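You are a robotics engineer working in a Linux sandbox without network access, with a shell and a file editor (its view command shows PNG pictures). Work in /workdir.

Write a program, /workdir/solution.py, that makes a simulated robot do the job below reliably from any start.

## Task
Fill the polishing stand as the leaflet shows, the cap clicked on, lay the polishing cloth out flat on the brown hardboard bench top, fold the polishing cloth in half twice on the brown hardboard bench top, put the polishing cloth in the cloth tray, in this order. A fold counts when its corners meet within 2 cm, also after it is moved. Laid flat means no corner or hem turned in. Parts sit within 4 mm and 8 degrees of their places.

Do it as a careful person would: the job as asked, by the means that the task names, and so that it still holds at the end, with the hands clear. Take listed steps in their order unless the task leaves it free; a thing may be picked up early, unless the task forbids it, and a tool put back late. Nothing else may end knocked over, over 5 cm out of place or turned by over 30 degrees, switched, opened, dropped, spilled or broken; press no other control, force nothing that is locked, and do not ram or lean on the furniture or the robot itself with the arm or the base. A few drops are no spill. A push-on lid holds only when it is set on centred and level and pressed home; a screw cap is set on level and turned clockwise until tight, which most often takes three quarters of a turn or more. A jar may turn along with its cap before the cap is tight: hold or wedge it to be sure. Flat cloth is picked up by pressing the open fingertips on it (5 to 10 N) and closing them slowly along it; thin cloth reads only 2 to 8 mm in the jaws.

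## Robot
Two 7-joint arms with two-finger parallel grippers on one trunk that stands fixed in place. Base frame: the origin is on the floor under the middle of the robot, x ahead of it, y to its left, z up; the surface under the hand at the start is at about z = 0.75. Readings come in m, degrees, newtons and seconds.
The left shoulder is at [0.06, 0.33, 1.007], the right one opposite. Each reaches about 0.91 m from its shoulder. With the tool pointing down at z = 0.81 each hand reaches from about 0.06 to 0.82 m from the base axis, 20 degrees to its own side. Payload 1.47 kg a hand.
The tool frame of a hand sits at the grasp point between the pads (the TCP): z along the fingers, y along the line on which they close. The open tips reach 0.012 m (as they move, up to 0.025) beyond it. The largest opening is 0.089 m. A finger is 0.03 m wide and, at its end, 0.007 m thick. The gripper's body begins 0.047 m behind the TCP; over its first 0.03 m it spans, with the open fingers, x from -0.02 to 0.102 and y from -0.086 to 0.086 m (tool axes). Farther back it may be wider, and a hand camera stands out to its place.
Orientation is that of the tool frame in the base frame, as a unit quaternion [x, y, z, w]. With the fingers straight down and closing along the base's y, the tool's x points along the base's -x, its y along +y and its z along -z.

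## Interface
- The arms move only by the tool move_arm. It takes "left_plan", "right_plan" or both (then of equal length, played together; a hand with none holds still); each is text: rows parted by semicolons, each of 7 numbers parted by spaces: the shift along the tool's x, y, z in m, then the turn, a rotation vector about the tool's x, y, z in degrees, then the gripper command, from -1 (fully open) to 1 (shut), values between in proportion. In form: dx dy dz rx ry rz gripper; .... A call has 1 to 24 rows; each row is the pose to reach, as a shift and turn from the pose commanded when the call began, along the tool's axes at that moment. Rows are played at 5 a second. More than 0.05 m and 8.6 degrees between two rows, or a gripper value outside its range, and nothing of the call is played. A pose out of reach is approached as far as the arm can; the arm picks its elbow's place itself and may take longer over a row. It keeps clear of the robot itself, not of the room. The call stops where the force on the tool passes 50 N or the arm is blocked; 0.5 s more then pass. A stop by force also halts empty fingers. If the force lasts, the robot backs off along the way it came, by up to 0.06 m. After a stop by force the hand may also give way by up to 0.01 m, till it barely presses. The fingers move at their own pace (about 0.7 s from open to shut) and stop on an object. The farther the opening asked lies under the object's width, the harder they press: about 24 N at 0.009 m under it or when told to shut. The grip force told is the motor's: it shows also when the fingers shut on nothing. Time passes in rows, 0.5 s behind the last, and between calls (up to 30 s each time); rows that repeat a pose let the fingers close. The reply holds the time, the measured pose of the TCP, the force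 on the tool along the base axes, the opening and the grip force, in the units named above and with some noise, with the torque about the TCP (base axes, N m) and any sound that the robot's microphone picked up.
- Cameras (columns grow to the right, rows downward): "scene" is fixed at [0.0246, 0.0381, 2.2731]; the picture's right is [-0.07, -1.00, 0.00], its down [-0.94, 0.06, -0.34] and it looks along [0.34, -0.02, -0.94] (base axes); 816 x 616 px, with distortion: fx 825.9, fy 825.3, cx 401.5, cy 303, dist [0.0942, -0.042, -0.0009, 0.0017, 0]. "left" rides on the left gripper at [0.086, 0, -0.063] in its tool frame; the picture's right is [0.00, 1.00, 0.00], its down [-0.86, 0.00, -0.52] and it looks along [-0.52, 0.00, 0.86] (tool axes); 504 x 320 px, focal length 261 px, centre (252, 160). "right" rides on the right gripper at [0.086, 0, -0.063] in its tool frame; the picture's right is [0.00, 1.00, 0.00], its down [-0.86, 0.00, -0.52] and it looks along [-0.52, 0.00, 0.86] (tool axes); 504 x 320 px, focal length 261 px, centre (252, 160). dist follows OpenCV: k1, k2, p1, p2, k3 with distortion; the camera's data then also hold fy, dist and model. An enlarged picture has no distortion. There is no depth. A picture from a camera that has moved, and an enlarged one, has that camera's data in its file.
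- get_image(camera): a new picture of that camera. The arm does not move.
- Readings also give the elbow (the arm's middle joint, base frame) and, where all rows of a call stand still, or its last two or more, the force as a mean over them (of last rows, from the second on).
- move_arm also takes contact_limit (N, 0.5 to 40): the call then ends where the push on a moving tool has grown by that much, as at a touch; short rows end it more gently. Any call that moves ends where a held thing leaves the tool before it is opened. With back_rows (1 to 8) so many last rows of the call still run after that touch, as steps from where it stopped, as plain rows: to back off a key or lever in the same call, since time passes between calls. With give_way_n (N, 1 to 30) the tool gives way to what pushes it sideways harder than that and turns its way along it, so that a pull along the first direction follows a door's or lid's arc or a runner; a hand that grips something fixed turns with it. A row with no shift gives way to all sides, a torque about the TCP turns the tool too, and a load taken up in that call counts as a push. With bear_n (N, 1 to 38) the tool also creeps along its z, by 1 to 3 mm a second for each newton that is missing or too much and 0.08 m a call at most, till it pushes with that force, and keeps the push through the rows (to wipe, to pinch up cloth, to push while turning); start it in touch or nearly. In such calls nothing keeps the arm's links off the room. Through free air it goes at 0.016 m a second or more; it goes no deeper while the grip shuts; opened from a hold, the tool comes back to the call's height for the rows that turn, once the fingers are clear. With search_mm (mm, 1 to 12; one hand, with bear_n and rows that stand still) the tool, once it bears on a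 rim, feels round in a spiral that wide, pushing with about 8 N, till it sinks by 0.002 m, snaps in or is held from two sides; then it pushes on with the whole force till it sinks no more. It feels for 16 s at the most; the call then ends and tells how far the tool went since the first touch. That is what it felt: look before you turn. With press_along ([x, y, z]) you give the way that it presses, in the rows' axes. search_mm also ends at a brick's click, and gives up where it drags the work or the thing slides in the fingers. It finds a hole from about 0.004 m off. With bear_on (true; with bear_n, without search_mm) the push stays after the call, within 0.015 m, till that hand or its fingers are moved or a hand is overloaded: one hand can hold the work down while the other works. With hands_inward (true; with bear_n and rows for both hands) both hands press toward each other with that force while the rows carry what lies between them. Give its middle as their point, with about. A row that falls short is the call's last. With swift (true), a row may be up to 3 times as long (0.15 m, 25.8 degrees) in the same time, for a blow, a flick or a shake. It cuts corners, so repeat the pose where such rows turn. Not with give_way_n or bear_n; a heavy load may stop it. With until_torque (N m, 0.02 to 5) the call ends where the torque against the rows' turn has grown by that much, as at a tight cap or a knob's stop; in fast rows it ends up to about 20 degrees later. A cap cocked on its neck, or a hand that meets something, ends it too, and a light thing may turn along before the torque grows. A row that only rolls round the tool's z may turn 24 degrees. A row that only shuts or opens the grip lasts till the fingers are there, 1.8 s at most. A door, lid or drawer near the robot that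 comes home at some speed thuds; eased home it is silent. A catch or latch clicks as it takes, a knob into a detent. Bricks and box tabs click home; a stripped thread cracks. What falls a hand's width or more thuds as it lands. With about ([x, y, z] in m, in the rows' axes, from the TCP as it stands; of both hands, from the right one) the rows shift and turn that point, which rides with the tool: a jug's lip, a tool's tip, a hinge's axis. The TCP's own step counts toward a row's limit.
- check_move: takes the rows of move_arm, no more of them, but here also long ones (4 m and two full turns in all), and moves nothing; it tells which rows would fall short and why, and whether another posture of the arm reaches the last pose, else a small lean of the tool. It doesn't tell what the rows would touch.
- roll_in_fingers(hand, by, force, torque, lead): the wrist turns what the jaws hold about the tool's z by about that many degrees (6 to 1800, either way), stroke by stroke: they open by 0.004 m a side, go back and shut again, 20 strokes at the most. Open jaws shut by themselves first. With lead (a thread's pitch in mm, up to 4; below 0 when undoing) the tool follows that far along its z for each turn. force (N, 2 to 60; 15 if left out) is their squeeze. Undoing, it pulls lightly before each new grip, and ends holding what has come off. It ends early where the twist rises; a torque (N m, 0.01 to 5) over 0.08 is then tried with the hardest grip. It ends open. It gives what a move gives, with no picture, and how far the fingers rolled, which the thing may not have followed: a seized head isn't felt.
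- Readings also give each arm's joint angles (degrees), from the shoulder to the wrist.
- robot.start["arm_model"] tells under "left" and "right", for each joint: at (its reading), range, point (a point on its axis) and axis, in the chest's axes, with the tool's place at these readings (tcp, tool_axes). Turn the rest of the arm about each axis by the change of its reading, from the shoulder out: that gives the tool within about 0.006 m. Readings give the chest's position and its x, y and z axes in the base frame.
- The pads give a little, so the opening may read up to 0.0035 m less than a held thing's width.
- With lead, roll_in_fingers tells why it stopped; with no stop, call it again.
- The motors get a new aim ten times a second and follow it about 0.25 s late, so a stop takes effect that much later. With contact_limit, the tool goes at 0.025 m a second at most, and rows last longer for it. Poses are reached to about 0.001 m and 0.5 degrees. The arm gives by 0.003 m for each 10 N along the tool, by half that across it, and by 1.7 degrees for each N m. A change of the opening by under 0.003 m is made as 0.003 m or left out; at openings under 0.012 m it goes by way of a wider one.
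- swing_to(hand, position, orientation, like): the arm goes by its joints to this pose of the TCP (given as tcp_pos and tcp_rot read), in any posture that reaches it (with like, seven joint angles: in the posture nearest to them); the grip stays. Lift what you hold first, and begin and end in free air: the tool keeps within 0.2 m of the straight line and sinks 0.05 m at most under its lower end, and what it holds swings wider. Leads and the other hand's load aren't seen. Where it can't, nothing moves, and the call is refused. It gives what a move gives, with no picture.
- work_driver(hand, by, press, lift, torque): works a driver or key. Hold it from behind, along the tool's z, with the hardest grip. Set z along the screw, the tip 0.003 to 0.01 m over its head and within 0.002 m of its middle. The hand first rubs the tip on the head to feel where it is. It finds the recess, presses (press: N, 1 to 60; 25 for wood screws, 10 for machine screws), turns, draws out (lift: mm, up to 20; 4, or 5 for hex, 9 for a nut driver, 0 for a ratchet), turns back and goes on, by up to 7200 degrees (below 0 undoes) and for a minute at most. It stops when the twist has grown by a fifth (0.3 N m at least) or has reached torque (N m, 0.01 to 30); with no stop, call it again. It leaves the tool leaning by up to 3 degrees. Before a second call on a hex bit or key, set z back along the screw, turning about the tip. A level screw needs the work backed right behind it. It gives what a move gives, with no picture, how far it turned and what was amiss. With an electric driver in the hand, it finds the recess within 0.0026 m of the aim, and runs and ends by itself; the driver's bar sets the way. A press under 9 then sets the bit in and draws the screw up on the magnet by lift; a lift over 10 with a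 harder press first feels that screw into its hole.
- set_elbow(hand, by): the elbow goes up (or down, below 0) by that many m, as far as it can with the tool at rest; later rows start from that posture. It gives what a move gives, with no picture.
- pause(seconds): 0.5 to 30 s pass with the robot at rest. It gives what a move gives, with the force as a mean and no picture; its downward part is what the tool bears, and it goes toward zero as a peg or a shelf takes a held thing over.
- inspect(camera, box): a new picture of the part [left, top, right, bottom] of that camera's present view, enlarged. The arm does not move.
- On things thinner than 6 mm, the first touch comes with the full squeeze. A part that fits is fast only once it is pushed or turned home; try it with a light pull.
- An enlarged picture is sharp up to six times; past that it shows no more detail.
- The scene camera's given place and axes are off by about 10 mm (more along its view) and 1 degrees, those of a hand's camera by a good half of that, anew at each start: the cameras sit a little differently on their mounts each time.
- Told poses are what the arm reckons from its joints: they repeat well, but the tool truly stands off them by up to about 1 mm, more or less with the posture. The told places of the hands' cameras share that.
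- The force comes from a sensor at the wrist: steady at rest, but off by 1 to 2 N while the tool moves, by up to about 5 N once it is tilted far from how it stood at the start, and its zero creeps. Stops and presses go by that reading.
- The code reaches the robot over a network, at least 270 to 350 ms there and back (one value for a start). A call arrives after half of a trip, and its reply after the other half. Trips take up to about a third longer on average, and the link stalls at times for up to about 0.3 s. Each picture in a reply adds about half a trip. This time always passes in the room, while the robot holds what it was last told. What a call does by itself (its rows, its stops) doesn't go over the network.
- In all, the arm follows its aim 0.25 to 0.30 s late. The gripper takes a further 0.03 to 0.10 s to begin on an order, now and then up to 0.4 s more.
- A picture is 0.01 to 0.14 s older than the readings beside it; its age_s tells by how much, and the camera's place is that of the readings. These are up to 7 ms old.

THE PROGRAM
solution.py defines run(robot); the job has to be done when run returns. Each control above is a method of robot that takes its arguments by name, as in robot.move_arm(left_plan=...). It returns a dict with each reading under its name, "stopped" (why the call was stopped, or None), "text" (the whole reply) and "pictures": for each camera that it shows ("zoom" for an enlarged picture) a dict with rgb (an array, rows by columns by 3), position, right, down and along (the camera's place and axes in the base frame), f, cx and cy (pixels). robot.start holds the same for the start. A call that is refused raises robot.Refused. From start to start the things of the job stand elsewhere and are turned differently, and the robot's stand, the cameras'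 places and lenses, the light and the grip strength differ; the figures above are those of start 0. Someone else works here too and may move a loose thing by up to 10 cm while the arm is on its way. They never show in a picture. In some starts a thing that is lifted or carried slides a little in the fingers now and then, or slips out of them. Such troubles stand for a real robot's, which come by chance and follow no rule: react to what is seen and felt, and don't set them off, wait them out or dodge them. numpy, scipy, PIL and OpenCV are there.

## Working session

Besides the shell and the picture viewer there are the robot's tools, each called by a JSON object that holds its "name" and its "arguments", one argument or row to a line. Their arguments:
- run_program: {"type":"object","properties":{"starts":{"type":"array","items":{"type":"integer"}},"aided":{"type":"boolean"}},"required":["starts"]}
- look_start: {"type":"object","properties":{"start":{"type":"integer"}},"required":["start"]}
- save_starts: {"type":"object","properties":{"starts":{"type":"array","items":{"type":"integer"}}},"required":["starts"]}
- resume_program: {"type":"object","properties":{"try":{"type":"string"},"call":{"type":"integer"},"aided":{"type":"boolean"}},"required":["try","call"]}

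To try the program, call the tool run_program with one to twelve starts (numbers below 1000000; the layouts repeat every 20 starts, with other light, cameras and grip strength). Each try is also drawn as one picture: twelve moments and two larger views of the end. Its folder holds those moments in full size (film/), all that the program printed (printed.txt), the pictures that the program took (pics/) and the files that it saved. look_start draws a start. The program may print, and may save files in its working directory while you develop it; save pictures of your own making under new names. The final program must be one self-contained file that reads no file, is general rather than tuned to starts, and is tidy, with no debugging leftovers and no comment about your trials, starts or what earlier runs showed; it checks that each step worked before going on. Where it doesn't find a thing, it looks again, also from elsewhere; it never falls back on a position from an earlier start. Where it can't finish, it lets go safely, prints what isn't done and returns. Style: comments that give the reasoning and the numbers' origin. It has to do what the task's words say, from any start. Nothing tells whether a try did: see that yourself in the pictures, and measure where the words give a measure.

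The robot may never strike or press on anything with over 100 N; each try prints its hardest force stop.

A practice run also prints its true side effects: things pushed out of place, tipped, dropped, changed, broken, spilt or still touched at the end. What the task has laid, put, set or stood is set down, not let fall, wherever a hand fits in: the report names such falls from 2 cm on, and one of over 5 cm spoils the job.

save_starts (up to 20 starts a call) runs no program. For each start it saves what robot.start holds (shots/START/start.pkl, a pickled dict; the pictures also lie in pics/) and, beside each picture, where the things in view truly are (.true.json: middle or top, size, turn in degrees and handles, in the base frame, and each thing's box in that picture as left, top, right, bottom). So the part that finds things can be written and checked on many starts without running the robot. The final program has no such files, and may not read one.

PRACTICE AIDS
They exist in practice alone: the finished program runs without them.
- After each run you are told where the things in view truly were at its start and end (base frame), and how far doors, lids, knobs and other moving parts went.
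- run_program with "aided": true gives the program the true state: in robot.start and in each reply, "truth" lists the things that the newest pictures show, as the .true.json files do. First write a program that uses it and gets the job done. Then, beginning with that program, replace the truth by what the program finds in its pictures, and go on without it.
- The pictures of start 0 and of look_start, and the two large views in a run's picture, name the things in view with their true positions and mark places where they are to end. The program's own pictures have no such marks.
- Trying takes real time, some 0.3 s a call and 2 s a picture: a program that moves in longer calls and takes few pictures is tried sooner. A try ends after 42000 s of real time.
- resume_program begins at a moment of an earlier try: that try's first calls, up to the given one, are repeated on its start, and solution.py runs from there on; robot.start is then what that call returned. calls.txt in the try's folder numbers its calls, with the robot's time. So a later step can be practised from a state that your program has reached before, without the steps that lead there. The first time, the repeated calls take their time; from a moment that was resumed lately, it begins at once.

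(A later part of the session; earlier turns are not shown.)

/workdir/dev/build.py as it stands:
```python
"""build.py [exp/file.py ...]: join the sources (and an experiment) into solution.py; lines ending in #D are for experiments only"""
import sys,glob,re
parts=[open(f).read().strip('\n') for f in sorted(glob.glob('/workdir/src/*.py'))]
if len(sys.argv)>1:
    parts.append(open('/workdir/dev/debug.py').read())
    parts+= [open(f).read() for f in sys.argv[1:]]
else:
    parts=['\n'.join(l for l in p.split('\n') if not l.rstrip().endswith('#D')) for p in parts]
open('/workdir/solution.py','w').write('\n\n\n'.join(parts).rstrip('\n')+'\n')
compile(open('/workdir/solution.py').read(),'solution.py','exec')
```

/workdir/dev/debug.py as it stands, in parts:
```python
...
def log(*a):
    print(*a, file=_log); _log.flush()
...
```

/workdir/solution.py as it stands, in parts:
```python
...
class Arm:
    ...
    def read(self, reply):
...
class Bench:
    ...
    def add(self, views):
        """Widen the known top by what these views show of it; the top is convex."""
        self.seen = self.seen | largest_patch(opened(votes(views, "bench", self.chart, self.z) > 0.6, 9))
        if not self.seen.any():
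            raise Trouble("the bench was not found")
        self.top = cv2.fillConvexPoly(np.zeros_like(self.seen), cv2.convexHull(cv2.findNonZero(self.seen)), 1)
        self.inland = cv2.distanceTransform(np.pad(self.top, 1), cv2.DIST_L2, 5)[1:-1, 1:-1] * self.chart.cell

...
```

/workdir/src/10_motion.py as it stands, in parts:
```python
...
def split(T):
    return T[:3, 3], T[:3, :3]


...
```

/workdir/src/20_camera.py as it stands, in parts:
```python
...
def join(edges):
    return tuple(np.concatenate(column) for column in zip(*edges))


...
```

{"name": "run_program", "arguments": {
  "starts": [177,178,167,189,176,188,186,174,175,179,180,181],
  "aided": true
}}

```text
start 177: the program ran to its end; ended at 2757 s after 1182 calls; force stops 0; side effects: none; picture: runs/105_start177/film.png
truly, at the start (base frame, m): compound bar middle [0.586, 0.358, 0.78], turned -7.0 degrees; compound bar middle [0.41, 0.544, 0.78], turned 149.0 degrees; compound bar middle [0.568, 0.488, 0.78], turned 112.0 degrees; compound bar middle [0.531, 0.309, 0.78], turned -156.0 degrees; felt wheel middle [0.439, 0.435, 0.76], turned 137.0 degrees; felt wheel middle [0.614, 0.226, 0.76], turned -83.0 degrees; felt wheel middle [0.403, 0.179, 0.76], turned 118.0 degrees; felt wheel middle [0.518, 0.185, 0.76], turned 65.0 degrees; alloy polish middle [0.509, 0.408, 0.795], turned -85.0 degrees; polish cap middle [0.561, 0.594, 0.758], turned -78.0 degrees; polishing cloth middle [0.585, 0.097, 0.772], its own corners [[0.683, 0.113, 0.751], [0.63, 0.017, 0.751], [0.592, 0.004, 0.751], [0.459, 0.139, 0.751]], 28% lying open; brown hardboard bench top top [0.75, 0.06, 0.75], turned -90.0 degrees; polish tray top [0.706, -0.192, 0.754], turned -96.0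 degrees; polishing stand middle [0.685, 0.395, 0.769], turned -90.0 degrees
truly, at the end (base frame, m): compound bar middle [0.718, 0.485, 0.788], turned 0.0 degrees; compound bar middle [0.717, 0.443, 0.788], turned 179.0 degrees; compound bar middle [0.716, 0.4, 0.788], turned 180.0 degrees; compound bar middle [0.716, 0.358, 0.788], turned -91.0 degrees; felt wheel middle [0.649, 0.314, 0.768], turned 70.0 degrees; felt wheel middle [0.649, 0.368, 0.768], turned -31.0 degrees; felt wheel middle [0.65, 0.422, 0.768], turned 143.0 degrees; felt wheel middle [0.65, 0.476, 0.768], turned 9.0 degrees; alloy polish middle [0.713, 0.31, 0.803], turned -152.0 degrees; polish cap middle [0.713, 0.31, 0.844], turned -104.0 degrees; polishing cloth middle [0.566, 0.106, 0.752], its own corners [[0.415, -0.054, 0.758], [0.417, 0.25, 0.751], [0.719, 0.262, 0.764], [0.723, -0.033, 0.765]], 97% lying open; brown hardboard bench top top [0.75, 0.06, 0.75], turned -90.0 degrees; polish tray top [0.706, -0.192, 0.754], turned -96.0 degrees

start 178: the program ran to its end; ended at 2655 s after 1229 calls; force stops 0; side effects: none; picture: runs/105_start178/film.png
truly, at the start (base frame, m): compound bar middle [0.443, 0.394, 0.78], turned 17.0 degrees; compound bar middle [0.586, 0.325, 0.78], turned -77.0 degrees; compound bar middle [0.474, 0.611, 0.78], turned -174.0 degrees; compound bar middle [0.512, 0.411, 0.78], turned 166.0 degrees; felt wheel middle [0.442, 0.526, 0.76], turned 58.0 degrees; felt wheel middle [0.499, 0.347, 0.76], turned 169.0 degrees; felt wheel middle [0.424, 0.323, 0.76], turned -26.0 degrees; felt wheel middle [0.603, 0.251, 0.76], turned 153.0 degrees; alloy polish middle [0.66, 0.639, 0.795], turned -6.0 degrees; polish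 cap middle [0.41, 0.228, 0.758], turned 149.0 degrees; polishing cloth middle [0.672, 0.131, 0.772], its own corners [[0.751, 0.197, 0.751], [0.739, 0.067, 0.751], [0.703, 0.014, 0.751], [0.519, 0.185, 0.751]], 34% lying open; brown hardboard bench top top [0.75, 0.11, 0.75], turned -90.0 degrees; polish tray top [0.574, -0.254, 0.754], turned -95.0 degrees; cloth tray middle [0.574, -0.254, 0.765], turned -95.0 degrees; polishing stand middle [0.685, 0.445, 0.769], turned -90.0 degrees
truly, at the end (base frame, m): compound bar middle [0.718, 0.535, 0.788], turned 90.0 degrees; compound bar middle [0.718, 0.494, 0.788], turned 0.0 degrees; compound bar middle [0.719, 0.452, 0.788], turned -90.0 degrees; compound bar middle [0.718, 0.41, 0.788], turned -90.0 degrees; felt wheel middle [0.652, 0.419, 0.768], turned 76.0 degrees; felt wheel middle [0.653, 0.527, 0.768], turned -172.0 degrees; felt wheel middle [0.651, 0.473, 0.768], turned -28.0 degrees; felt wheel middle [0.652, 0.364, 0.768], turned 107.0 degrees; alloy polish middle [0.717, 0.359, 0.803], turned 29.0 degrees; polish cap middle [0.717, 0.359, 0.844], turned 158.0 degrees; polishing cloth middle [0.579, -0.237, 0.759], its own corners [[0.523, -0.159, 0.766], [0.518, -0.154, 0.761], [0.516, -0.153, 0.757], [0.517, -0.15, 0.755]], 26% lying open; brown hardboard bench top top [0.75, 0.11, 0.75], turned -90.0 degrees; polish tray top [0.574, -0.254, 0.754], turned -95.0 degrees; cloth tray middle [0.574, -0.254, 0.765], turned -95.0 degrees

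start 167: the program ran to its end; ended at 2820 s after 1195 calls; force stops 0; side effects: none; picture: runs/105_start167/film.png
truly, at the start (base frame, m): compound bar middle [0.485, 0.385, 0.78], turned -56.0 degrees; compound bar middle [0.446, 0.717, 0.78], turned -19.0 degrees; compound bar middle [0.314, 0.28, 0.78], turned 150.0 degrees; compound bar middle [0.436, 0.546, 0.78], turned -9.0 degrees; felt wheel middle [0.314, 0.473, 0.76], turned 2.0 degrees; felt wheel middle [0.284, 0.585, 0.76], turned -15.0 degrees; felt wheel middle [0.307, 0.703, 0.76], turned -1.0 degrees; felt wheel middle [0.537, 0.319, 0.76], turned -156.0 degrees; alloy polish middle [0.368, 0.538, 0.795], turned -138.0 degrees; polish cap middle [0.404, 0.625, 0.758], turned 141.0 degrees; polishing cloth middle [0.467, 0.185, 0.768], its own corners [[0.57, 0.223, 0.757], [0.56, 0.111, 0.751], [0.467, 0.08, 0.751], [0.322, 0.223, 0.751]], 32% lying open; brown hardboard bench top top [0.6, 0.21, 0.75], turned -90.0 degrees; polish tray top [0.414, -0.181, 0.754], turned -70.0 degrees; polishing stand middle [0.535, 0.545, 0.769], turned -90.0 degrees; leaflet middle [0.735, 0.508, 0.883], turned -89.0 degrees; cloth tray middle [0.414, -0.181, 0.765], turned -70.0 degrees
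truly, at the end (base frame, m): compound bar middle [0.572, 0.635, 0.788], turned -92.0 degrees; compound bar middle [0.573, 0.592, 0.788], turned -1.0 degrees; compound bar middle [0.571, 0.55, 0.788], turned -92.0 degrees; compound bar middle [0.57, 0.508, 0.788], turned 88.0 degrees; felt wheel middle [0.502, 0.465, 0.768], turned 120.0 degrees; felt wheel middle [0.504, 0.518, 0.768], turned 2.0 degrees; felt wheel middle [0.507, 0.627, 0.768], turned -31.0 degrees; felt wheel middle [0.506, 0.573, 0.768], turned 161.0 degrees; alloy polish middle [0.566, 0.458, 0.803], turned -110.0 degrees; polish cap middle [0.566, 0.458, 0.844], turned 119.0 degrees; polishing cloth middle [0.431, 0.192, 0.753], its own corners [[0.581, 0.351, 0.751], [0.576, 0.038, 0.754], [0.302, 0.043, 0.751], [0.325, 0.321, 0.751]], 86% lying open; brown hardboard bench top top [0.6, 0.21, 0.75], turned -90.0 degrees; polish tray top [0.414, -0.181, 0.754], turned -70.0 degrees; polishing stand middle [0.539, 0.545, 0.769], turned -92.0 degrees; cloth tray middle [0.414, -0.181, 0.765], turned -70.0 degrees; leaflet middle [0.735, 0.508, 0.883], turned -89.0 degrees

start 189: the program ran to its end; ended at 2650 s after 1112 calls; force stops 0; side effects: none; picture: runs/105_start189/film.png
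truly, at the start (base frame, m): compound bar middle [0.46, 0.356, 0.78], turned -104.0 degrees; compound bar middle [0.46, 0.477, 0.78], turned -99.0 degrees; compound bar middle [0.506, 0.641, 0.78], turned -2.0 degrees; compound bar middle [0.496, 0.572, 0.78], turned -88.0 degrees; felt wheel middle [0.31, 0.32, 0.76], turned 52.0 degrees; felt wheel middle [0.36, 0.219, 0.76], turned 109.0 degrees; felt wheel middle [0.413, 0.553, 0.76], turned 13.0 degrees; felt wheel middle [0.418, 0.653, 0.76], turned 35.0 degrees; alloy polish middle [0.36, 0.406, 0.795], turned -174.0 degrees; polish cap middle [0.621, 0.308, 0.758], turned -57.0 degrees; polishing cloth middle [0.459, 0.151, 0.768], its own corners [[0.523, 0.228, 0.751], [0.534, 0.099, 0.751], [0.503, 0.04, 0.756], [0.3, 0.167, 0.751]], 38% lying open; brown hardboard bench top top [0.65, 0.16, 0.75], turned -90.0 degrees; polish tray top [0.474, -0.081, 0.754], turned -88.0 degrees; cloth tray middle [0.474, -0.081, 0.765], turned -88.0 degrees; polishing stand middle [0.585, 0.495, 0.769], turned -90.0 degrees; leaflet middle [0.824, 0.452, 0.883], turned -100.0 degrees
truly, at the end (base frame, m): compound bar middle [0.619, 0.58, 0.788], turned -90.0 degrees; compound bar middle [0.618, 0.538, 0.788], turned 0.0 degrees; compound bar middle [0.618, 0.496, 0.788], turned 90.0 degrees; compound bar middle [0.618, 0.454, 0.788], turned 0.0 degrees; felt wheel middle [0.549, 0.41, 0.768], turned 134.0 degrees; felt wheel middle [0.553, 0.518, 0.768], turned 90.0 degrees; felt wheel middle [0.551, 0.465, 0.768], turned 22.0 degrees; felt wheel middle [0.553, 0.573, 0.768], turned 27.0 degrees; alloy polish middle [0.615, 0.405, 0.803], turned -123.0 degrees; polish cap middle [0.615, 0.405, 0.844], turned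 -1.0 degrees; polishing cloth middle [0.486, 0.179, 0.753], its own corners [[0.621, 0.021, 0.777], [0.328, 0.048, 0.769], [0.344, 0.345, 0.751], [0.656, 0.316, 0.751]], 97% lying open; brown hardboard bench top top [0.65, 0.16, 0.75], turned -90.0 degrees; polish tray top [0.473, -0.086, 0.754], turned -86.0 degrees; polishing stand middle [0.585, 0.491, 0.769], turned -91.0 degrees

start 176: the program ran to its end; ended at 2448 s after 1091 calls; force stops 0; side effects: none; picture: runs/105_start176/film.png
truly, at the start (base frame, m): compound bar middle [0.287, 0.412, 0.78], turned -179.0 degrees; compound bar middle [0.412, 0.472, 0.78], turned 129.0 degrees; compound bar middle [0.386, 0.231, 0.78], turned 140.0 degrees; compound bar middle [0.311, 0.5, 0.78], turned -69.0 degrees; felt wheel middle [0.466, 0.653, 0.76], turned 145.0 degrees; felt wheel middle [0.343, 0.404, 0.76], turned 27.0 degrees; felt wheel middle [0.42, 0.322, 0.76], turned 64.0 degrees; felt wheel middle [0.332, 0.656, 0.76], turned 108.0 degrees; alloy polish middle [0.426, 0.394, 0.795], turned -75.0 degrees; polishing cloth middle [0.484, 0.128, 0.768], its own corners [[0.564, 0.2, 0.751], [0.577, 0.057, 0.751], [0.53, 0.036, 0.753], [0.334, 0.179, 0.751]], 35% lying open; brown hardboard bench top top [0.6, 0.16, 0.75], turned -90.0 degrees; polish tray top [0.396, -0.139, 0.754], turned -82.0 degrees; polishing stand middle [0.535, 0.495, 0.769], turned -90.0 degrees; cloth tray middle [0.396, -0.139, 0.765], turned -82.0 degrees
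truly, at the end (base frame, m): compound bar middle [0.568, 0.584, 0.788], turned 180.0 degrees; compound bar middle [0.568, 0.542, 0.788], turned -179.0 degrees; compound bar middle [0.568, 0.5, 0.788], turned -90.0 degrees; compound bar middle [0.568, 0.459, 0.788], turned 0.0 degrees; felt wheel middle [0.501, 0.575, 0.768], turned 115.0 degrees; felt wheel middle [0.501, 0.467, 0.768], turned -50.0 degrees; felt wheel middle [0.501, 0.412, 0.768], turned 163.0 degrees; felt wheel middle [0.501, 0.521, 0.768], turned 66.0 degrees; alloy polish middle [0.565, 0.409, 0.803], turned -22.0 degrees; polish cap middle [0.565, 0.409, 0.844], turned -144.0 degrees; polishing cloth middle [0.392, -0.138, 0.759], its own corners [[0.454, -0.058, 0.759], [0.456, -0.056, 0.763], [0.451, -0.057, 0.766], [0.452, -0.056, 0.755]], 26% lying open; brown hardboard bench top top [0.6, 0.16, 0.75], turned -90.0 degrees; polish tray top [0.396, -0.139, 0.754], turned -82.0 degrees; polishing stand middle [0.535, 0.494, 0.769], turned -90.0 degrees; cloth tray middle [0.396, -0.139, 0.765], turned -82.0 degrees

start 188: the program ran to its end; ended at 3204 s after 1331 calls; force stops 0; side effects: none; picture: runs/105_start188/film.png
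truly, at the start (base frame, m): compound bar middle [0.407, 0.577, 0.78], turned -81.0 degrees; compound bar middle [0.487, 0.552, 0.78], turned 59.0 degrees; compound bar middle [0.435, 0.62, 0.78], turned 92.0 degrees; compound bar middle [0.397, 0.401, 0.78], turned -20.0 degrees; felt wheel middle [0.393, 0.299, 0.76], turned -91.0 degrees; felt wheel middle [0.611, 0.309, 0.76], turned 108.0 degrees; felt wheel middle [0.53, 0.635, 0.76], turned -146.0 degrees; felt wheel middle [0.496, 0.415, 0.76], turned 5.0 degrees; alloy polish middle [0.52, 0.774, 0.795], turned 166.0 degrees; polish cap middle [0.497, 0.486, 0.758], turned -84.0 degrees; polishing cloth middle [0.531, 0.241, 0.773], its own corners [[0.626, 0.276, 0.751], [0.586, 0.175, 0.751], [0.517, 0.133, 0.751], [0.406, 0.276, 0.751]], 29% lying open; brown hardboard bench top top [0.7, 0.21, 0.75], turned -90.0 degrees; polish tray top [0.46, -0.071, 0.754], turned -92.0 degrees; cloth tray middle [0.46, -0.071, 0.765], turned -92.0 degrees
truly, at the end (base frame, m): compound bar middle [0.666, 0.626, 0.788], turned -92.0 degrees; compound bar middle [0.665, 0.584, 0.788], turned 88.0 degrees; compound bar middle [0.663, 0.54, 0.788], turned 178.0 degrees; compound bar middle [0.661, 0.498, 0.788], turned 88.0 degrees; felt wheel middle [0.597, 0.565, 0.768], turned -103.0 degrees; felt wheel middle [0.592, 0.456, 0.768], turned 151.0 degrees; felt wheel middle [0.594, 0.51, 0.768], turned 168.0 degrees; felt wheel middle [0.6, 0.618, 0.768], turned 18.0 degrees; alloy polish middle [0.656, 0.449, 0.803], turned 172.0 degrees; polish cap middle [0.656, 0.449, 0.844], turned -91.0 degrees; polishing cloth middle [0.483, 0.213, 0.759], its own corners [[0.619, 0.267, 0.751], [0.605, 0.296, 0.751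], [0.378, 0.257, 0.753], [0.38, 0.282, 0.751]], 40% lying open; brown hardboard bench top top [0.7, 0.21, 0.75], turned -90.0 degrees; polish tray top [0.46, -0.071, 0.754], turned -92.0 degrees; polishing stand middle [0.63, 0.536, 0.769], turned -92.0 degrees

start 186: the program ran to its end; ended at 2790 s after 1188 calls; force stops 0; side effects: none; picture: runs/105_start186/film.png
truly, at the start (base frame, m): compound bar middle [0.348, 0.623, 0.78], turned -122.0 degrees; compound bar middle [0.427, 0.589, 0.78], turned 112.0 degrees; compound bar middle [0.408, 0.483, 0.78], turned 10.0 degrees; compound bar middle [0.413, 0.437, 0.78], turned 6.0 degrees; felt wheel middle [0.525, 0.611, 0.76], turned -13.0 degrees; felt wheel middle [0.499, 0.686, 0.76], turned 5.0 degrees; felt wheel middle [0.485, 0.492, 0.76], turned -177.0 degrees; felt wheel middle [0.451, 0.374, 0.76], turned -154.0 degrees; alloy polish middle [0.36, 0.356, 0.795], turned 46.0 degrees; polish cap middle [0.656, 0.755, 0.758], turned 175.0 degrees; polishing cloth middle [0.516, 0.191, 0.768], its own corners [[0.612, 0.216, 0.756], [0.615, 0.12, 0.751], [0.533, 0.084, 0.751], [0.367, 0.232, 0.751]], 34% lying open; brown hardboard bench top top [0.7, 0.21, 0.75], turned -90.0 degrees; polish tray top [0.621, -0.076, 0.754], turned -86.0 degrees; cloth tray middle [0.621, -0.076, 0.765], turned -86.0 degrees; polishing stand middle [0.635, 0.545, 0.769], turned -90.0 degrees
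truly, at the end (base frame, m): compound bar middle [0.668, 0.636, 0.788], turned 180.0 degrees; compound bar middle [0.669, 0.594, 0.788], turned -179.0 degrees; compound bar middle [0.669, 0.551, 0.788], turned 0.0 degrees; compound bar middle [0.669, 0.51, 0.788], turned 90.0 degrees; felt wheel middle [0.602, 0.464, 0.768], turned 40.0 degrees; felt wheel middle [0.602, 0.573, 0.768], turned -28.0 degrees; felt wheel middle [0.603, 0.519, 0.768], turned -149.0 degrees; felt wheel middle [0.602, 0.627, 0.768], turned -130.0 degrees; alloy polish middle [0.666, 0.46, 0.803], turned 104.0 degrees; polish cap middle [0.666, 0.46, 0.844], turned 130.0 degrees; polishing cloth middle [0.621, 0.186, 0.762], its own corners [[0.638, 0.321, 0.754], [0.472, 0.233, 0.76], [0.602, 0.041, 0.763], [0.644, 0.147, 0.804]], 41% lying open; brown hardboard bench top top [0.7, 0.21, 0.75], turned -90.0 degrees; polish tray top [0.621, -0.076, 0.754], turned -86.0 degrees; polishing stand middle [0.636, 0.546, 0.769], turned -90.0 degrees

start 174: the program ran to its end; ended at 2875 s after 1312 calls; force stops 0; side effects: none; picture: runs/105_start174/film.png
truly, at the start (base frame, m): compound bar middle [0.483, 0.456, 0.78], turned 9.0 degrees; compound bar middle [0.408, 0.452, 0.78], turned 157.0 degrees; compound bar middle [0.314, 0.564, 0.78], turned -60.0 degrees; compound bar middle [0.482, 0.386, 0.78], turned -170.0 degrees; felt wheel middle [0.572, 0.162, 0.76], turned -57.0 degrees; felt wheel middle [0.342, 0.12, 0.76], turned -87.0 degrees; felt wheel middle [0.34, 0.391, 0.76], turned -102.0 degrees; felt wheel middle [0.429, 0.249, 0.76], turned 16.0 degrees; alloy polish middle [0.432, 0.349, 0.795], turned -85.0 degrees; polish cap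 middle [0.439, 0.187, 0.758], turned -88.0 degrees; polishing cloth middle [0.52, 0.007, 0.768], its own corners [[0.615, 0.067, 0.751], [0.624, -0.048, 0.751], [0.53, -0.135, 0.751], [0.375, 0.064, 0.751]], 39% lying open; brown hardboard bench top top [0.65, 0.01, 0.75], turned -90.0 degrees; polish tray top [0.59, -0.394, 0.754], turned -63.0 degrees; cloth tray middle [0.59, -0.394, 0.765], turned -63.0 degrees; polishing stand middle [0.585, 0.345, 0.769], turned -90.0 degrees
truly, at the end (base frame, m): compound bar middle [0.615, 0.435, 0.788], turned -1.0 degrees; compound bar middle [0.615, 0.394, 0.788], turned -90.0 degrees; compound bar middle [0.615, 0.352, 0.788], turned 0.0 degrees; compound bar middle [0.614, 0.31, 0.788], turned 90.0 degrees; felt wheel middle [0.548, 0.319, 0.768], turned 135.0 degrees; felt wheel middle [0.549, 0.428, 0.768], turned -155.0 degrees; felt wheel middle [0.548, 0.265, 0.768], turned 143.0 degrees; felt wheel middle [0.548, 0.373, 0.768], turned 52.0 degrees; alloy polish middle [0.612, 0.26, 0.803], turned -155.0 degrees; polish cap middle [0.612, 0.26, 0.844], turned -63.0 degrees; polishing cloth middle [0.399, 0.013, 0.755], its own corners [[0.388, 0.175, 0.751], [0.484, -0.127, 0.751], [0.55, -0.078, 0.755], [0.397, 0.182, 0.751]], 52% lying open; brown hardboard bench top top [0.65, 0.01, 0.75], turned -90.0 degrees; polish tray top [0.59, -0.394, 0.754], turned -63.0 degrees; cloth tray middle [0.59, -0.394, 0.765], turned -63.0 degrees; polishing stand middle [0.582, 0.346, 0.769], turned -91.0 degrees

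start 175: the program ran to its end; ended at 2502 s after 1106 calls; force stops 0; side effects: none; picture: runs/105_start175/film.png
truly, at the start (base frame, m): compound bar middle [0.279, 0.45, 0.78], turned -176.0 degrees; compound bar middle [0.435, 0.383, 0.78], turned 17.0 degrees; compound bar middle [0.313, 0.347, 0.78], turned -71.0 degrees; compound bar middle [0.426, 0.254, 0.78], turned -132.0 degrees; felt wheel middle [0.504, 0.512, 0.76], turned 179.0 degrees; felt wheel middle [0.558, 0.113, 0.76], turned -154.0 degrees; felt wheel middle [0.317, 0.272, 0.76], turned -82.0 degrees; felt wheel middle [0.37, 0.379, 0.76], turned -164.0 degrees; alloy polish middle [0.31, 0.12, 0.795], turned 35.0 degrees; polish cap middle [0.44, 0.565, 0.758], turned -136.0 degrees; polishing cloth middle [0.486, -0.035, 0.77], its own corners [[0.562, 0.034, 0.751], [0.602, -0.061, 0.751], [0.501, -0.171, 0.771], [0.363, 0.015, 0.751]], 36% lying open; brown hardboard bench top top [0.6, 0.01, 0.75], turned -90.0 degrees; polish tray top [0.538, -0.281, 0.754], turned -70.0 degrees; polishing stand middle [0.535, 0.345, 0.769], turned -90.0 degrees; cloth tray middle [0.538, -0.281, 0.765], turned -70.0 degrees; leaflet middle [0.763, 0.248, 0.883], turned -88.0 degrees
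truly, at the end (base frame, m): compound bar middle [0.571, 0.436, 0.788], turned 179.0 degrees; compound bar middle [0.572, 0.394, 0.788], turned 90.0 degrees; compound bar middle [0.572, 0.352, 0.788], turned 0.0 degrees; compound bar middle [0.572, 0.31, 0.788], turned 180.0 degrees; felt wheel middle [0.506, 0.428, 0.768], turned -170.0 degrees; felt wheel middle [0.504, 0.266, 0.768], turned 87.0 degrees; felt wheel middle [0.504, 0.374, 0.768], turned -75.0 degrees; felt wheel middle [0.505, 0.319, 0.768], turned -123.0 degrees; alloy polish middle [0.568, 0.26, 0.803], turned 12.0 degrees; polish cap middle [0.568, 0.26, 0.844], turned -177.0 degrees; polishing cloth middle [0.521, -0.274, 0.76], its own corners [[0.567, -0.178, 0.761], [0.56, -0.185, 0.772], [0.563, -0.186, 0.773], [0.565, -0.179, 0.755]], 25% lying open; brown hardboard bench top top [0.6, 0.01, 0.75], turned -90.0 degrees; polish tray top [0.538, -0.281, 0.754], turned -70.0 degrees; polishing stand middle [0.539, 0.346, 0.769], turned -91.0 degrees; cloth tray middle [0.538, -0.281, 0.765], turned -70.0 degrees

start 179: the program ran to its end; ended at 2993 s after 1429 calls; force stops 0; side effects: none; picture: runs/105_start179/film.png
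truly, at the start (base frame, m): compound bar middle [0.55, 0.543, 0.78], turned -8.0 degrees; compound bar middle [0.305, 0.213, 0.78], turned 46.0 degrees; compound bar middle [0.398, 0.193, 0.78], turned 40.0 degrees; compound bar middle [0.274, 0.264, 0.78], turned 65.0 degrees; felt wheel middle [0.405, 0.256, 0.76], turned 162.0 degrees; felt wheel middle [0.378, 0.542, 0.76], turned -130.0 degrees; felt wheel middle [0.274, 0.461, 0.76], turned 86.0 degrees; felt wheel middle [0.409, 0.353, 0.76], turned -154.0 degrees; alloy polish middle [0.343, 0.454, 0.795], turned -44.0 degrees; polish cap middle [0.323, 0.337, 0.758], turned -80.0 degrees; polishing cloth middle [0.443, 0.037, 0.77], its own corners [[0.526, 0.095, 0.751], [0.534, -0.018, 0.751], [0.471, -0.085, 0.751], [0.29, 0.097, 0.751]], 39% lying open; brown hardboard bench top top [0.6, 0.06, 0.75], turned -90.0 degrees; polish tray top [0.471, -0.352, 0.754], turned -75.0 degrees; polishing stand middle [0.535, 0.395, 0.769], turned -90.0 degrees; cloth tray middle [0.471, -0.352, 0.765], turned -75.0 degrees; leaflet middle [0.785, 0.327, 0.883], turned -97.0 degrees
truly, at the end (base frame, m): compound bar middle [0.572, 0.484, 0.788], turned -91.0 degrees; compound bar middle [0.571, 0.441, 0.788], turned 178.0 degrees; compound bar middle [0.571, 0.399, 0.788], turned 179.0 degrees; compound bar middle [0.571, 0.357, 0.788], turned 179.0 degrees; felt wheel middle [0.505, 0.476, 0.768], turned -171.0 degrees; felt wheel middle [0.505, 0.422, 0.768], turned -162.0 degrees; felt wheel middle [0.502, 0.313, 0.768], turned -1.0 degrees; felt wheel middle [0.505, 0.367, 0.768], turned -117.0 degrees; alloy polish middle [0.568, 0.308, 0.803], turned -127.0 degrees; polish cap middle [0.568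, 0.308, 0.844], turned -77.0 degrees; polishing cloth middle [0.473, -0.356, 0.76], its own corners [[0.529, -0.268, 0.769], [0.526, -0.269, 0.755], [0.523, -0.268, 0.756], [0.526, -0.263, 0.755]], 26% lying open; brown hardboard bench top top [0.6, 0.06, 0.75], turned -90.0 degrees; polish tray top [0.471, -0.352, 0.754], turned -75.0 degrees; cloth tray middle [0.471, -0.352, 0.765], turned -75.0 degrees; polishing stand middle [0.539, 0.394, 0.769], turned -91.0 degrees

start 180: the program ran to its end; ended at 2866 s after 1229 calls; force stops 0; side effects: none; picture: runs/105_start180/film.png
truly, at the start (base frame, m): compound bar middle [0.442, 0.533, 0.78], turned 78.0 degrees; compound bar middle [0.609, 0.577, 0.78], turned 37.0 degrees; compound bar middle [0.295, 0.249, 0.78], turned -43.0 degrees; compound bar middle [0.41, 0.584, 0.78], turned -8.0 degrees; felt wheel middle [0.456, 0.146, 0.76], turned 99.0 degrees; felt wheel middle [0.425, 0.282, 0.76], turned 175.0 degrees; felt wheel middle [0.496, 0.577, 0.76], turned 18.0 degrees; felt wheel middle [0.351, 0.187, 0.76], turned -30.0 degrees; alloy polish middle [0.394, 0.403, 0.795], turned 81.0 degrees; polish cap middle [0.323, 0.332, 0.758], turned -37.0 degrees; polishing cloth middle [0.49, 0.037, 0.77], its own corners [[0.58, 0.094, 0.751], [0.581, -0.023, 0.751], [0.522, -0.059, 0.751], [0.341, 0.056, 0.751]], 32% lying open; brown hardboard bench top top [0.65, 0.01, 0.75], turned -90.0 degrees; polish tray top [0.58, -0.373, 0.754], turned -126.0 degrees; polishing stand middle [0.585, 0.345, 0.769], turned -90.0 degrees
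truly, at the end (base frame, m): compound bar middle [0.617, 0.432, 0.788], turned 0.0 degrees; compound bar middle [0.618, 0.39, 0.788], turned 90.0 degrees; compound bar middle [0.619, 0.348, 0.788], turned 90.0 degrees; compound bar middle [0.619, 0.306, 0.788], turned -90.0 degrees; felt wheel middle [0.551, 0.315, 0.768], turned 27.0 degrees; felt wheel middle [0.552, 0.369, 0.768], turned -178.0 degrees; felt wheel middle [0.552, 0.422, 0.768], turned -2.0 degrees; felt wheel middle [0.552, 0.261, 0.768], turned 83.0 degrees; alloy polish middle [0.617, 0.257, 0.803], turned 131.0 degrees; polish cap middle [0.617, 0.257, 0.844], turned -45.0 degrees; polishing cloth middle [0.694, 0.01, 0.763], its own corners [[0.73, 0.088, 0.782], [0.646, -0.097, 0.757], [0.66, -0.129, 0.751], [0.68, 0.123, 0.761]], 24% lying open; brown hardboard bench top top [0.65, 0.01, 0.75], turned -90.0 degrees; polish tray top [0.58, -0.373, 0.754], turned -126.0 degrees; cloth tray middle [0.58, -0.373, 0.765], turned -126.0 degrees; polishing stand middle [0.586, 0.342, 0.769], turned -90.0 degrees

start 181: the program ran to its end; ended at 2874 s after 1270 calls; force stops 0; side effects: none; picture: runs/105_start181/film.png
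truly, at the start (base frame, m): compound bar middle [0.376, 0.166, 0.78], turned -146.0 degrees; compound bar middle [0.352, 0.261, 0.78], turned -15.0 degrees; compound bar middle [0.415, 0.364, 0.78], turned 7.0 degrees; compound bar middle [0.334, 0.339, 0.78], turned -82.0 degrees; felt wheel middle [0.334, 0.4, 0.76], turned 29.0 degrees; felt wheel middle [0.576, 0.568, 0.76], turned -122.0 degrees; felt wheel middle [0.481, 0.323, 0.76], turned -30.0 degrees; felt wheel middle [0.473, 0.439, 0.76], turned 69.0 degrees; alloy polish middle [0.477, 0.153, 0.795], turned 115.0 degrees; polish cap middle [0.325, 0.131, 0.758], turned 166.0 degrees; polishing cloth middle [0.536, 0.006, 0.769], its own corners [[0.611, 0.093, 0.751], [0.608, -0.05, 0.751], [0.563, -0.114, 0.751], [0.379, 0.035, 0.751]], 36% lying open; brown hardboard bench top top [0.65, 0.01, 0.75], turned -90.0 degrees; polish tray top [0.428, -0.293, 0.754], turned -99.0 degrees; polishing stand middle [0.585, 0.345, 0.769], turned -90.0 degrees; cloth tray middle [0.428, -0.293, 0.765], turned -99.0 degrees; leaflet middle [0.845, 0.301, 0.883], turned -96.0 degrees
truly, at the end (base frame, m): compound bar middle [0.623, 0.436, 0.788], turned -92.0 degrees; compound bar middle [0.622, 0.394, 0.788], turned 88.0 degrees; compound bar middle [0.621, 0.352, 0.788], turned 88.0 degrees; compound bar middle [0.618, 0.31, 0.788], turned 178.0 degrees; felt wheel middle [0.55, 0.269, 0.768], turned -76.0 degrees; felt wheel middle [0.555, 0.376, 0.768], turned -155.0 degrees; felt wheel middle [0.552, 0.323, 0.768], turned 175.0 degrees; felt wheel middle [0.556, 0.43, 0.768], turned 68.0 degrees; alloy polish middle [0.614, 0.26, 0.803], turned 79.0 degrees; polish cap middle [0.614, 0.26, 0.844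], turned -156.0 degrees; polishing cloth middle [0.42, -0.287, 0.76], its own corners [[0.5, -0.226, 0.765], [0.499, -0.221, 0.757], [0.504, -0.228, 0.758], [0.503, -0.224, 0.758]], 26% lying open; brown hardboard bench top top [0.65, 0.01, 0.75], turned -90.0 degrees; polish tray top [0.428, -0.293, 0.754], turned -99.0 degrees; cloth tray middle [0.428, -0.293, 0.765], turned -99.0 degrees; polishing stand middle [0.588, 0.348, 0.769], turned -92.0 degrees
```

```bash
cd /workdir; for f in runs/105_start*/log.txt; do echo "$(echo $f | sed 's/.*start\([0-9]*\).*/\1/') $(grep -E "^(FILLED|DONE|REJECTED|FLAT t)" $f | awk '{ if($1=="FILLED") printf "F%s ",substr($2,3); else if($1=="DONE") printf "DONE@%s(G%s) ",substr($2,3),$5; else if($1=="FLAT") printf "f%s ",substr($2,3); else printf "R%s(%s) ",substr($2,1,2),$4 }')"; done; grep -h -E "Error|Trouble" runs/105_*/log.txt | sort | uniq -c; cat > dev/cycles.py <<'E'
"""per drape: true corners flat and draped, estimates, outcome"""
import sys,re,glob,numpy as np
from scipy.spatial.distance import pdist
for run in sys.argv[1:]:
  for f in sorted(glob.glob('/workdir/runs/%s_start*/log.txt'%run)):
    S=[]; n=0; line=None
    def out():
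        global line
        if line: print(line)
        line=None
    fmt=lambda a:' '.join('%3d'%x for x in a)
    for l in open(f):
        if l.startswith('LOOK'): tag=l.split()[1]; n+=1; area=float(l.split()[6])
        elif l.startswith('FLAT t'): out(); skew=float(l.split()[3]); sense=-1 if skew>0 else 1
        elif l.startswith('  top tip') and line: line+=' tip%s'%l.split()[2]
        elif l.startswith('   pinch w') and line: line+=' w%s'%l.split()[2]
        elif l.startswith('  no way to fold') and line: line+=' NOWAY'
        elif l.startswith(('SETTLED','REJECTED')) and line: line+=' '+l[0]+l.split()[3]
        elif l.startswith('  TRUE'):
            S.append((tag,np.array(eval(l[l.index('at [[')+3:])),n))
            if tag=='drape' and area<0.8:
                F,D=S[-2][1],S[-1][1]
                o=np.argsort(F[:,0]); near,far=o[:2],o[2:]
                near=near[np.argsort(F[near,1]*sense)]; far=far[np.argsort(F[far,1]*sense)]
                order=[far[0],near[0],near[1],far[1]]; d=D[order].copy(); d[:,1]*=sense
                line=' '.join([f.split('start')[1][:3],'%2d'%n,'sk%2.0f'%abs(skew),'fl',fmt(F[order,2]),'|dr',fmt(d[0,:2]-d[1,:2]),'/',fmt(d[3,:2]-d[2,:2]),'z',fmt(d[:,2]),'|'])
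            if tag=='carry' and line: line+=' z'+','.join('%d'%z for z in S[-1][1][order,2])
    out()
E
python3 dev/cycles.py 105
```

```text
167 F454 f701 DONE@910(G6) f1323 f1557 DONE@1759(G11) f2338 Rst(18) 
174 F469 f561 f861 DONE@1062(G9) f1283 DONE@1481(G8) f1764 DONE@1967(G7) f2280 Rst(17) f2734 
175 F479 f646 DONE@828(G16) f1027 DONE@1232(G13) f1488 f2307 DONE@2495(G19) 
176 F490 f571 f929 DONE@1124(G9) f1558 f1750 Rst(40) f2248 DONE@2441(G11) 
177 F478 f1200 DONE@1384(G9) f1959 Rst(16) 
178 F566 f798 DONE@996(G13) f1396 DONE@1594(G15) f1834 f2148 f2458 DONE@2648(G15) 
179 F502 f734 Rst(14) f1072 Rst(30) f1392 DONE@1591(G7) f2320 Rst(21) f2800 DONE@2987(G15) 
180 F522 f721 DONE@926(G8) f1348 DONE@1539(G10) f2162 f2627 Rst(18) 
181 F509 f1053 DONE@1234(G16) f1648 f1900 f2690 DONE@2867(G9) 
186 F498 f856 DONE@1057(G14) f2169 
188 F640 f1080 DONE@1262(G13) f1703 DONE@1884(G12) f2684 f2775 f2953 Rtr(15) 
189 F519 f965 DONE@1144(G11) f1902 f2008 Rst(18) 
167  8 sk 1 fl   4   1   1   6 |dr   2  -7 /  -1   4 z   1   3   3   1 | tip1 w8.4 z7,4,3,1 tip10 S12 tip7 S6
167 25 sk 5 fl   1   9   1   6 |dr   3  -4 /   6  -2 z   8  15   7   1 | tip15
167 31 sk 8 fl   8   1   5   5 |dr   2  -9 /   2  -2 z   1   2   7   5 | tip12 w8.0 z12,12,3,1 tip11 S13 tip10 S11
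167 51 sk12 fl   1   7   1   9 |dr  -2  -9 /   1  -3 z   1   8  10   1 | tip12 w8.0 z18,6,2,1 tip19 R18
174  4 sk 7 fl   1   1   1   1 |dr   0  -7 /   1   1 z   1   3   2   1 | tip35
174 12 sk 8 fl   5   1   1   1 |dr   3  -7 /   0  -2 z   1   2   3   1 | tip3 w7.9 z6,4,3,1 tip3 S5 tip6 S9
174 22 sk 4 fl   1   1   4   3 |dr   1  -8 /   2  -4 z   1   2   4   1 | tip1 w7.7 z11,9,2,1 tip12 S12 tip4 S8
174 34 sk10 fl   1   1   1   1 |dr   5  -2 /   4   1 z   1   2   3   2 | tip4 w7.9 z7,6,3,2 tip6 S9 tip8 S7
174 47 sk 8 fl   1   1   9   1 |dr   5  -7 /   1  -5 z   1   4  13   8 | tip5 w7.9 z17,15,3,1 tip19 R17
174 59 sk 1 fl   1   1   2   5 |dr   3   3 /   6   3 z   1   3   4   1 | tip8 w4.0
175  6 sk 4 fl   1   5   1   1 |dr  -1  -8 /   1  -1 z   1   6   3   1 | tip7 w8.3 z13,5,3,1 tip16 S16 tip15 S16
175 16 sk 8 fl   1   1   1   1 |dr   4  -6 /   1  -2 z   1   1   3   1 | tip7 w7.7 z10,11,3,1 tip10 S12 tip13 S13
175 27 sk 3 fl   1   1   1   4 |dr   2  -3 /   2   1 z   1   2   2   1 | tip2 w15.2
175 49 sk 6 fl   7   1   1   9 |dr   0  -3 /   3  -5 z   1   3   5   1 | tip9 w7.2 z18,18,3,1 tip17 S17 tip16 S19
176  4 sk 1 fl   1   7   1   1 |dr   1  -4 /   7  -1 z   1  10   2   1 | tip8 w3.9
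176 12 sk 3 fl   2   1   2   1 |dr   0  -4 /   0   4 z   1   3   4   1 | tip7 w8.1 z8,2,3,1 tip9 S10 tip9 S9
176 28 sk 8 fl   4   2   9   1 |dr   5  -3 /   1  -2 z   1   4  11   1 | tip39
176 33 sk 8 fl   1   3   1   1 |dr  -4  -3 /   4   1 z   7   8   2   1 | tip6 w7.3 z38,4,2,1 tip39 R40
176 46 sk 8 fl   1   3   3   7 |dr   5 -10 /   2  -2 z   6   6  11   1 | tip7 w8.1 z9,6,3,1 tip12 S10 tip10 S11
177 19 sk 9 fl   5   1   2   1 |dr   3  -4 /   3  -3 z   1   2  12   8 | tip6 w7.9 z12,12,5,3 tip11 S11 tip12 S9
177 40 sk12 fl   1   8   1   7 |dr   0  -5 /   5  -1 z   1   9   3   1 | tip10 w7.2 z11,1,3,1 tip39 R16
178  7 sk 5 fl   1   1   1   8 |dr   1  -4 /   3  -4 z   1   1   3   1 | tip2 w8.0 z16,16,2,1 tip16 S17 tip13 S13
178 21 sk 5 fl   1   1   6   5 |dr   4  -1 /   4   1 z   1   1   9   1 | tip6 w7.2 z11,12,6,1 tip13 S12 tip15 S15
178 32 sk 9 fl   1   2   1   6 |dr   3  -8 /   0  -6 z   1   9   6   1 | tip13
178 40 sk 6 fl   1   5   1   4 |dr   0  -6 /   2  -2 z   6   8   5   1 | tip13
178 49 sk 7 fl   1   2   1   5 |dr   4  -4 /   3  -2 z   2   5   2   1 | tip3 w8.0 z12,7,3,1 tip8 S11 tip9 S15
179  8 sk 3 fl   6   1   7   1 |dr   6  -4 /   1  -2 z   1   2   7   1 | tip7 w8.0 z13,15,6,1 tip25 R14
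179 18 sk 8 fl   5   7   1   2 |dr   1 -10 /   0   0 z   1   8   3   1 | tip10 w7.2 z25,8,3,1 tip24 R30
179 27 sk12 fl   1   3   1   1 |dr   6  -7 /   4  -5 z   6   6   2   2 | tip7 w8.4 z8,4,2,1 tip10 S10 tip5 S7
179 51 sk10 fl   7   8   1   1 |dr  -2 -12 /   1  -7 z   1  12   1   2 | tip12 w7.6 z18,1,1,1 tip18 R21
179 64 sk 4 fl   8   9   1   1 |dr   1 -10 /   0  -1 z   1  12   3   1 | tip12 w8.4 z17,1,2,1 tip17 S17 tip14 S15
180  6 sk 1 fl   1   1   1   1 |dr   2  -1 /   0   3 z   1   3   3   1 | tip1 w8.1 z5,4,3,1 tip5 S14 tip4 S8
180 21 sk11 fl   6   1   3   2 |dr   7  -9 /   0  -5 z   5   6   9   1 | tip6 w7.3 z7,5,3,1 tip5 S11 tip6 S10
180 42 sk11 fl   7   9   1   1 |dr  -1 -18 /   2  -1 z   1  11   3   1 | tip13
180 55 sk 5 fl   5   7   3   1 |dr   3  -8 /   2  -4 z   1   8   9   7 | tip7 w7.3 z18,4,3,1 tip37 R18
181 15 sk 2 fl   1   8   5   1 |dr  -1  -5 /  -1   3 z   1  10   8   4 | tip11 w8.2 z14,2,3,1 tip16 S13 tip9 S16
181 30 sk 7 fl   4   6   7   1 |dr   1  -4 /   4  -2 z   1   9   9   4 | tip10 w5.9
181 36 sk 7 fl   1   7   8   2 |dr  -5  -8 /   2   2 z   5   9  11   7 | tip4 w3.5
181 55 sk14 fl   1   4   2   1 |dr   6 -11 /   0  -9 z   1   6   2   1 | tip7 w6.6 z11,4,2,1 tip11 S12 tip10 S9
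186 11 sk12 fl   5   1   2   8 |dr  10  -8 /   1  -7 z   1   3   7   1 | tip3 w7.6 z12,4,3,1 tip8 S15 tip11 S14
186 45 sk11 fl   5   5   1   1 |dr  -5 -15 /   0  -6 z   1   5   1   1 | tip32
188 12 sk 6 fl   2   1   2   2 |dr   4  -2 /   1   0 z   1   2   7   1 | tip5 w7.5 z7,5,3,1 tip4 S8 tip5 S13
188 27 sk10 fl   1   1   7   8 |dr   5  -3 /   1  -1 z   1   2   9   1 | tip1 w8.5 z16,14,9,1 tip13 S18 tip8 S12
188 61 sk12 fl   7   5   6   1 |dr   0  -9 /   0  -4 z   1   9  15   1 | tip10 w8.5 z18,7,7,5 tip14 S14 tip29 R15
189 12 sk 9 fl   4   1   1   7 |dr   3  -9 /   1  -4 z   4   4   2   1 | tip6 w7.1 z11,9,3,1 tip11 S11 tip7 S11
189 40 sk 8 fl   7   6   7   5 |dr   1  -8 /   1  -1 z   1   7  11   1 | tip10 w7.1 z19,8,8,1 tip18 R18
```

```bash
cd /workdir && ls -l --time-style=full-iso runs/105_start1{77,88}/{log.txt,film.png} | cut -c30-; python3 dev/build.py && wc -l solution.py && grep -n -E "\blog\(|dump\(|truth|#D|spy|pickle|open\(" solution.py; python3 -m pyflakes solution.py 2>&1 | head; python3 - <<'E'
import ast,builtins
src=open('/workdir/solution.py').read(); t=ast.parse(src)
bound=set(dir(builtins))
for n in ast.walk(t):
    if isinstance(n,(ast.FunctionDef,ast.ClassDef)): bound.add(n.name)
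    elif isinstance(n,ast.Name) and isinstance(n.ctx,ast.Store): bound.add(n.id)
    elif isinstance(n,ast.arg): bound.add(n.arg)
    elif isinstance(n,ast.alias): bound.add(n.asname or n.name)
    elif isinstance(n,ast.ExceptHandler) and n.name: bound.add(n.name)
print('unbound',{n.id for n in ast.walk(t) if isinstance(n,ast.Name) and n.id not in bound})
used={n.id for n in ast.walk(t) if isinstance(n,ast.Name) and isinstance(n.ctx,ast.Load)}|{n.attr for n in ast.walk(t) if isinstance(n,ast.Attribute)}
print('unused',[n.name for n in ast.walk(t) if isinstance(n,(ast.FunctionDef,ast.ClassDef)) and n.name not in used and not n.name.startswith('__')],
 [x.id for n in t.body if isinstance(n,ast.Assign) for g in n.targets for x in ast.walk(g) if isinstance(x,ast.Name) and x.id not in used])
E
grep -n "#D" src/*.py | grep -v -E "^\S+ +log\(" | cut -c1-170
```

```text
532 1970-01-01 00:00:00.000000000 +0000 runs/105_start177/film.png
228 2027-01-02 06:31:17.801332961 +0000 runs/105_start177/log.txt
931 1970-01-01 00:00:00.000000000 +0000 runs/105_start188/film.png
398 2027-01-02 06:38:01.081352240 +0000 runs/105_start188/log.txt
3076 solution.py
498:        r, g, b = cv2.split(np.log((rgb + 6) / (self.bench + 6)))
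625:    red, blue = np.log(rgb[:, 0] / rgb[:, 1]), np.log(rgb[:, 2] / rgb[:, 1])
629:        brown &= np.abs(red + blue - math.log(known[0] * known[2] / known[1] ** 2)) < 0.07
2369:    grey = np.log(view.rgb.astype(np.float32) + 8).mean(axis=2)
python3.13: No module named pyflakes
unbound set()
unused ['run'] []
src/71_corners.py:57:        self.spy(outline, arm, corners, views)  #D
src/71_corners.py:60:    def spy(self, *a):  #D
src/71_corners.py:61:        pass  #D
```

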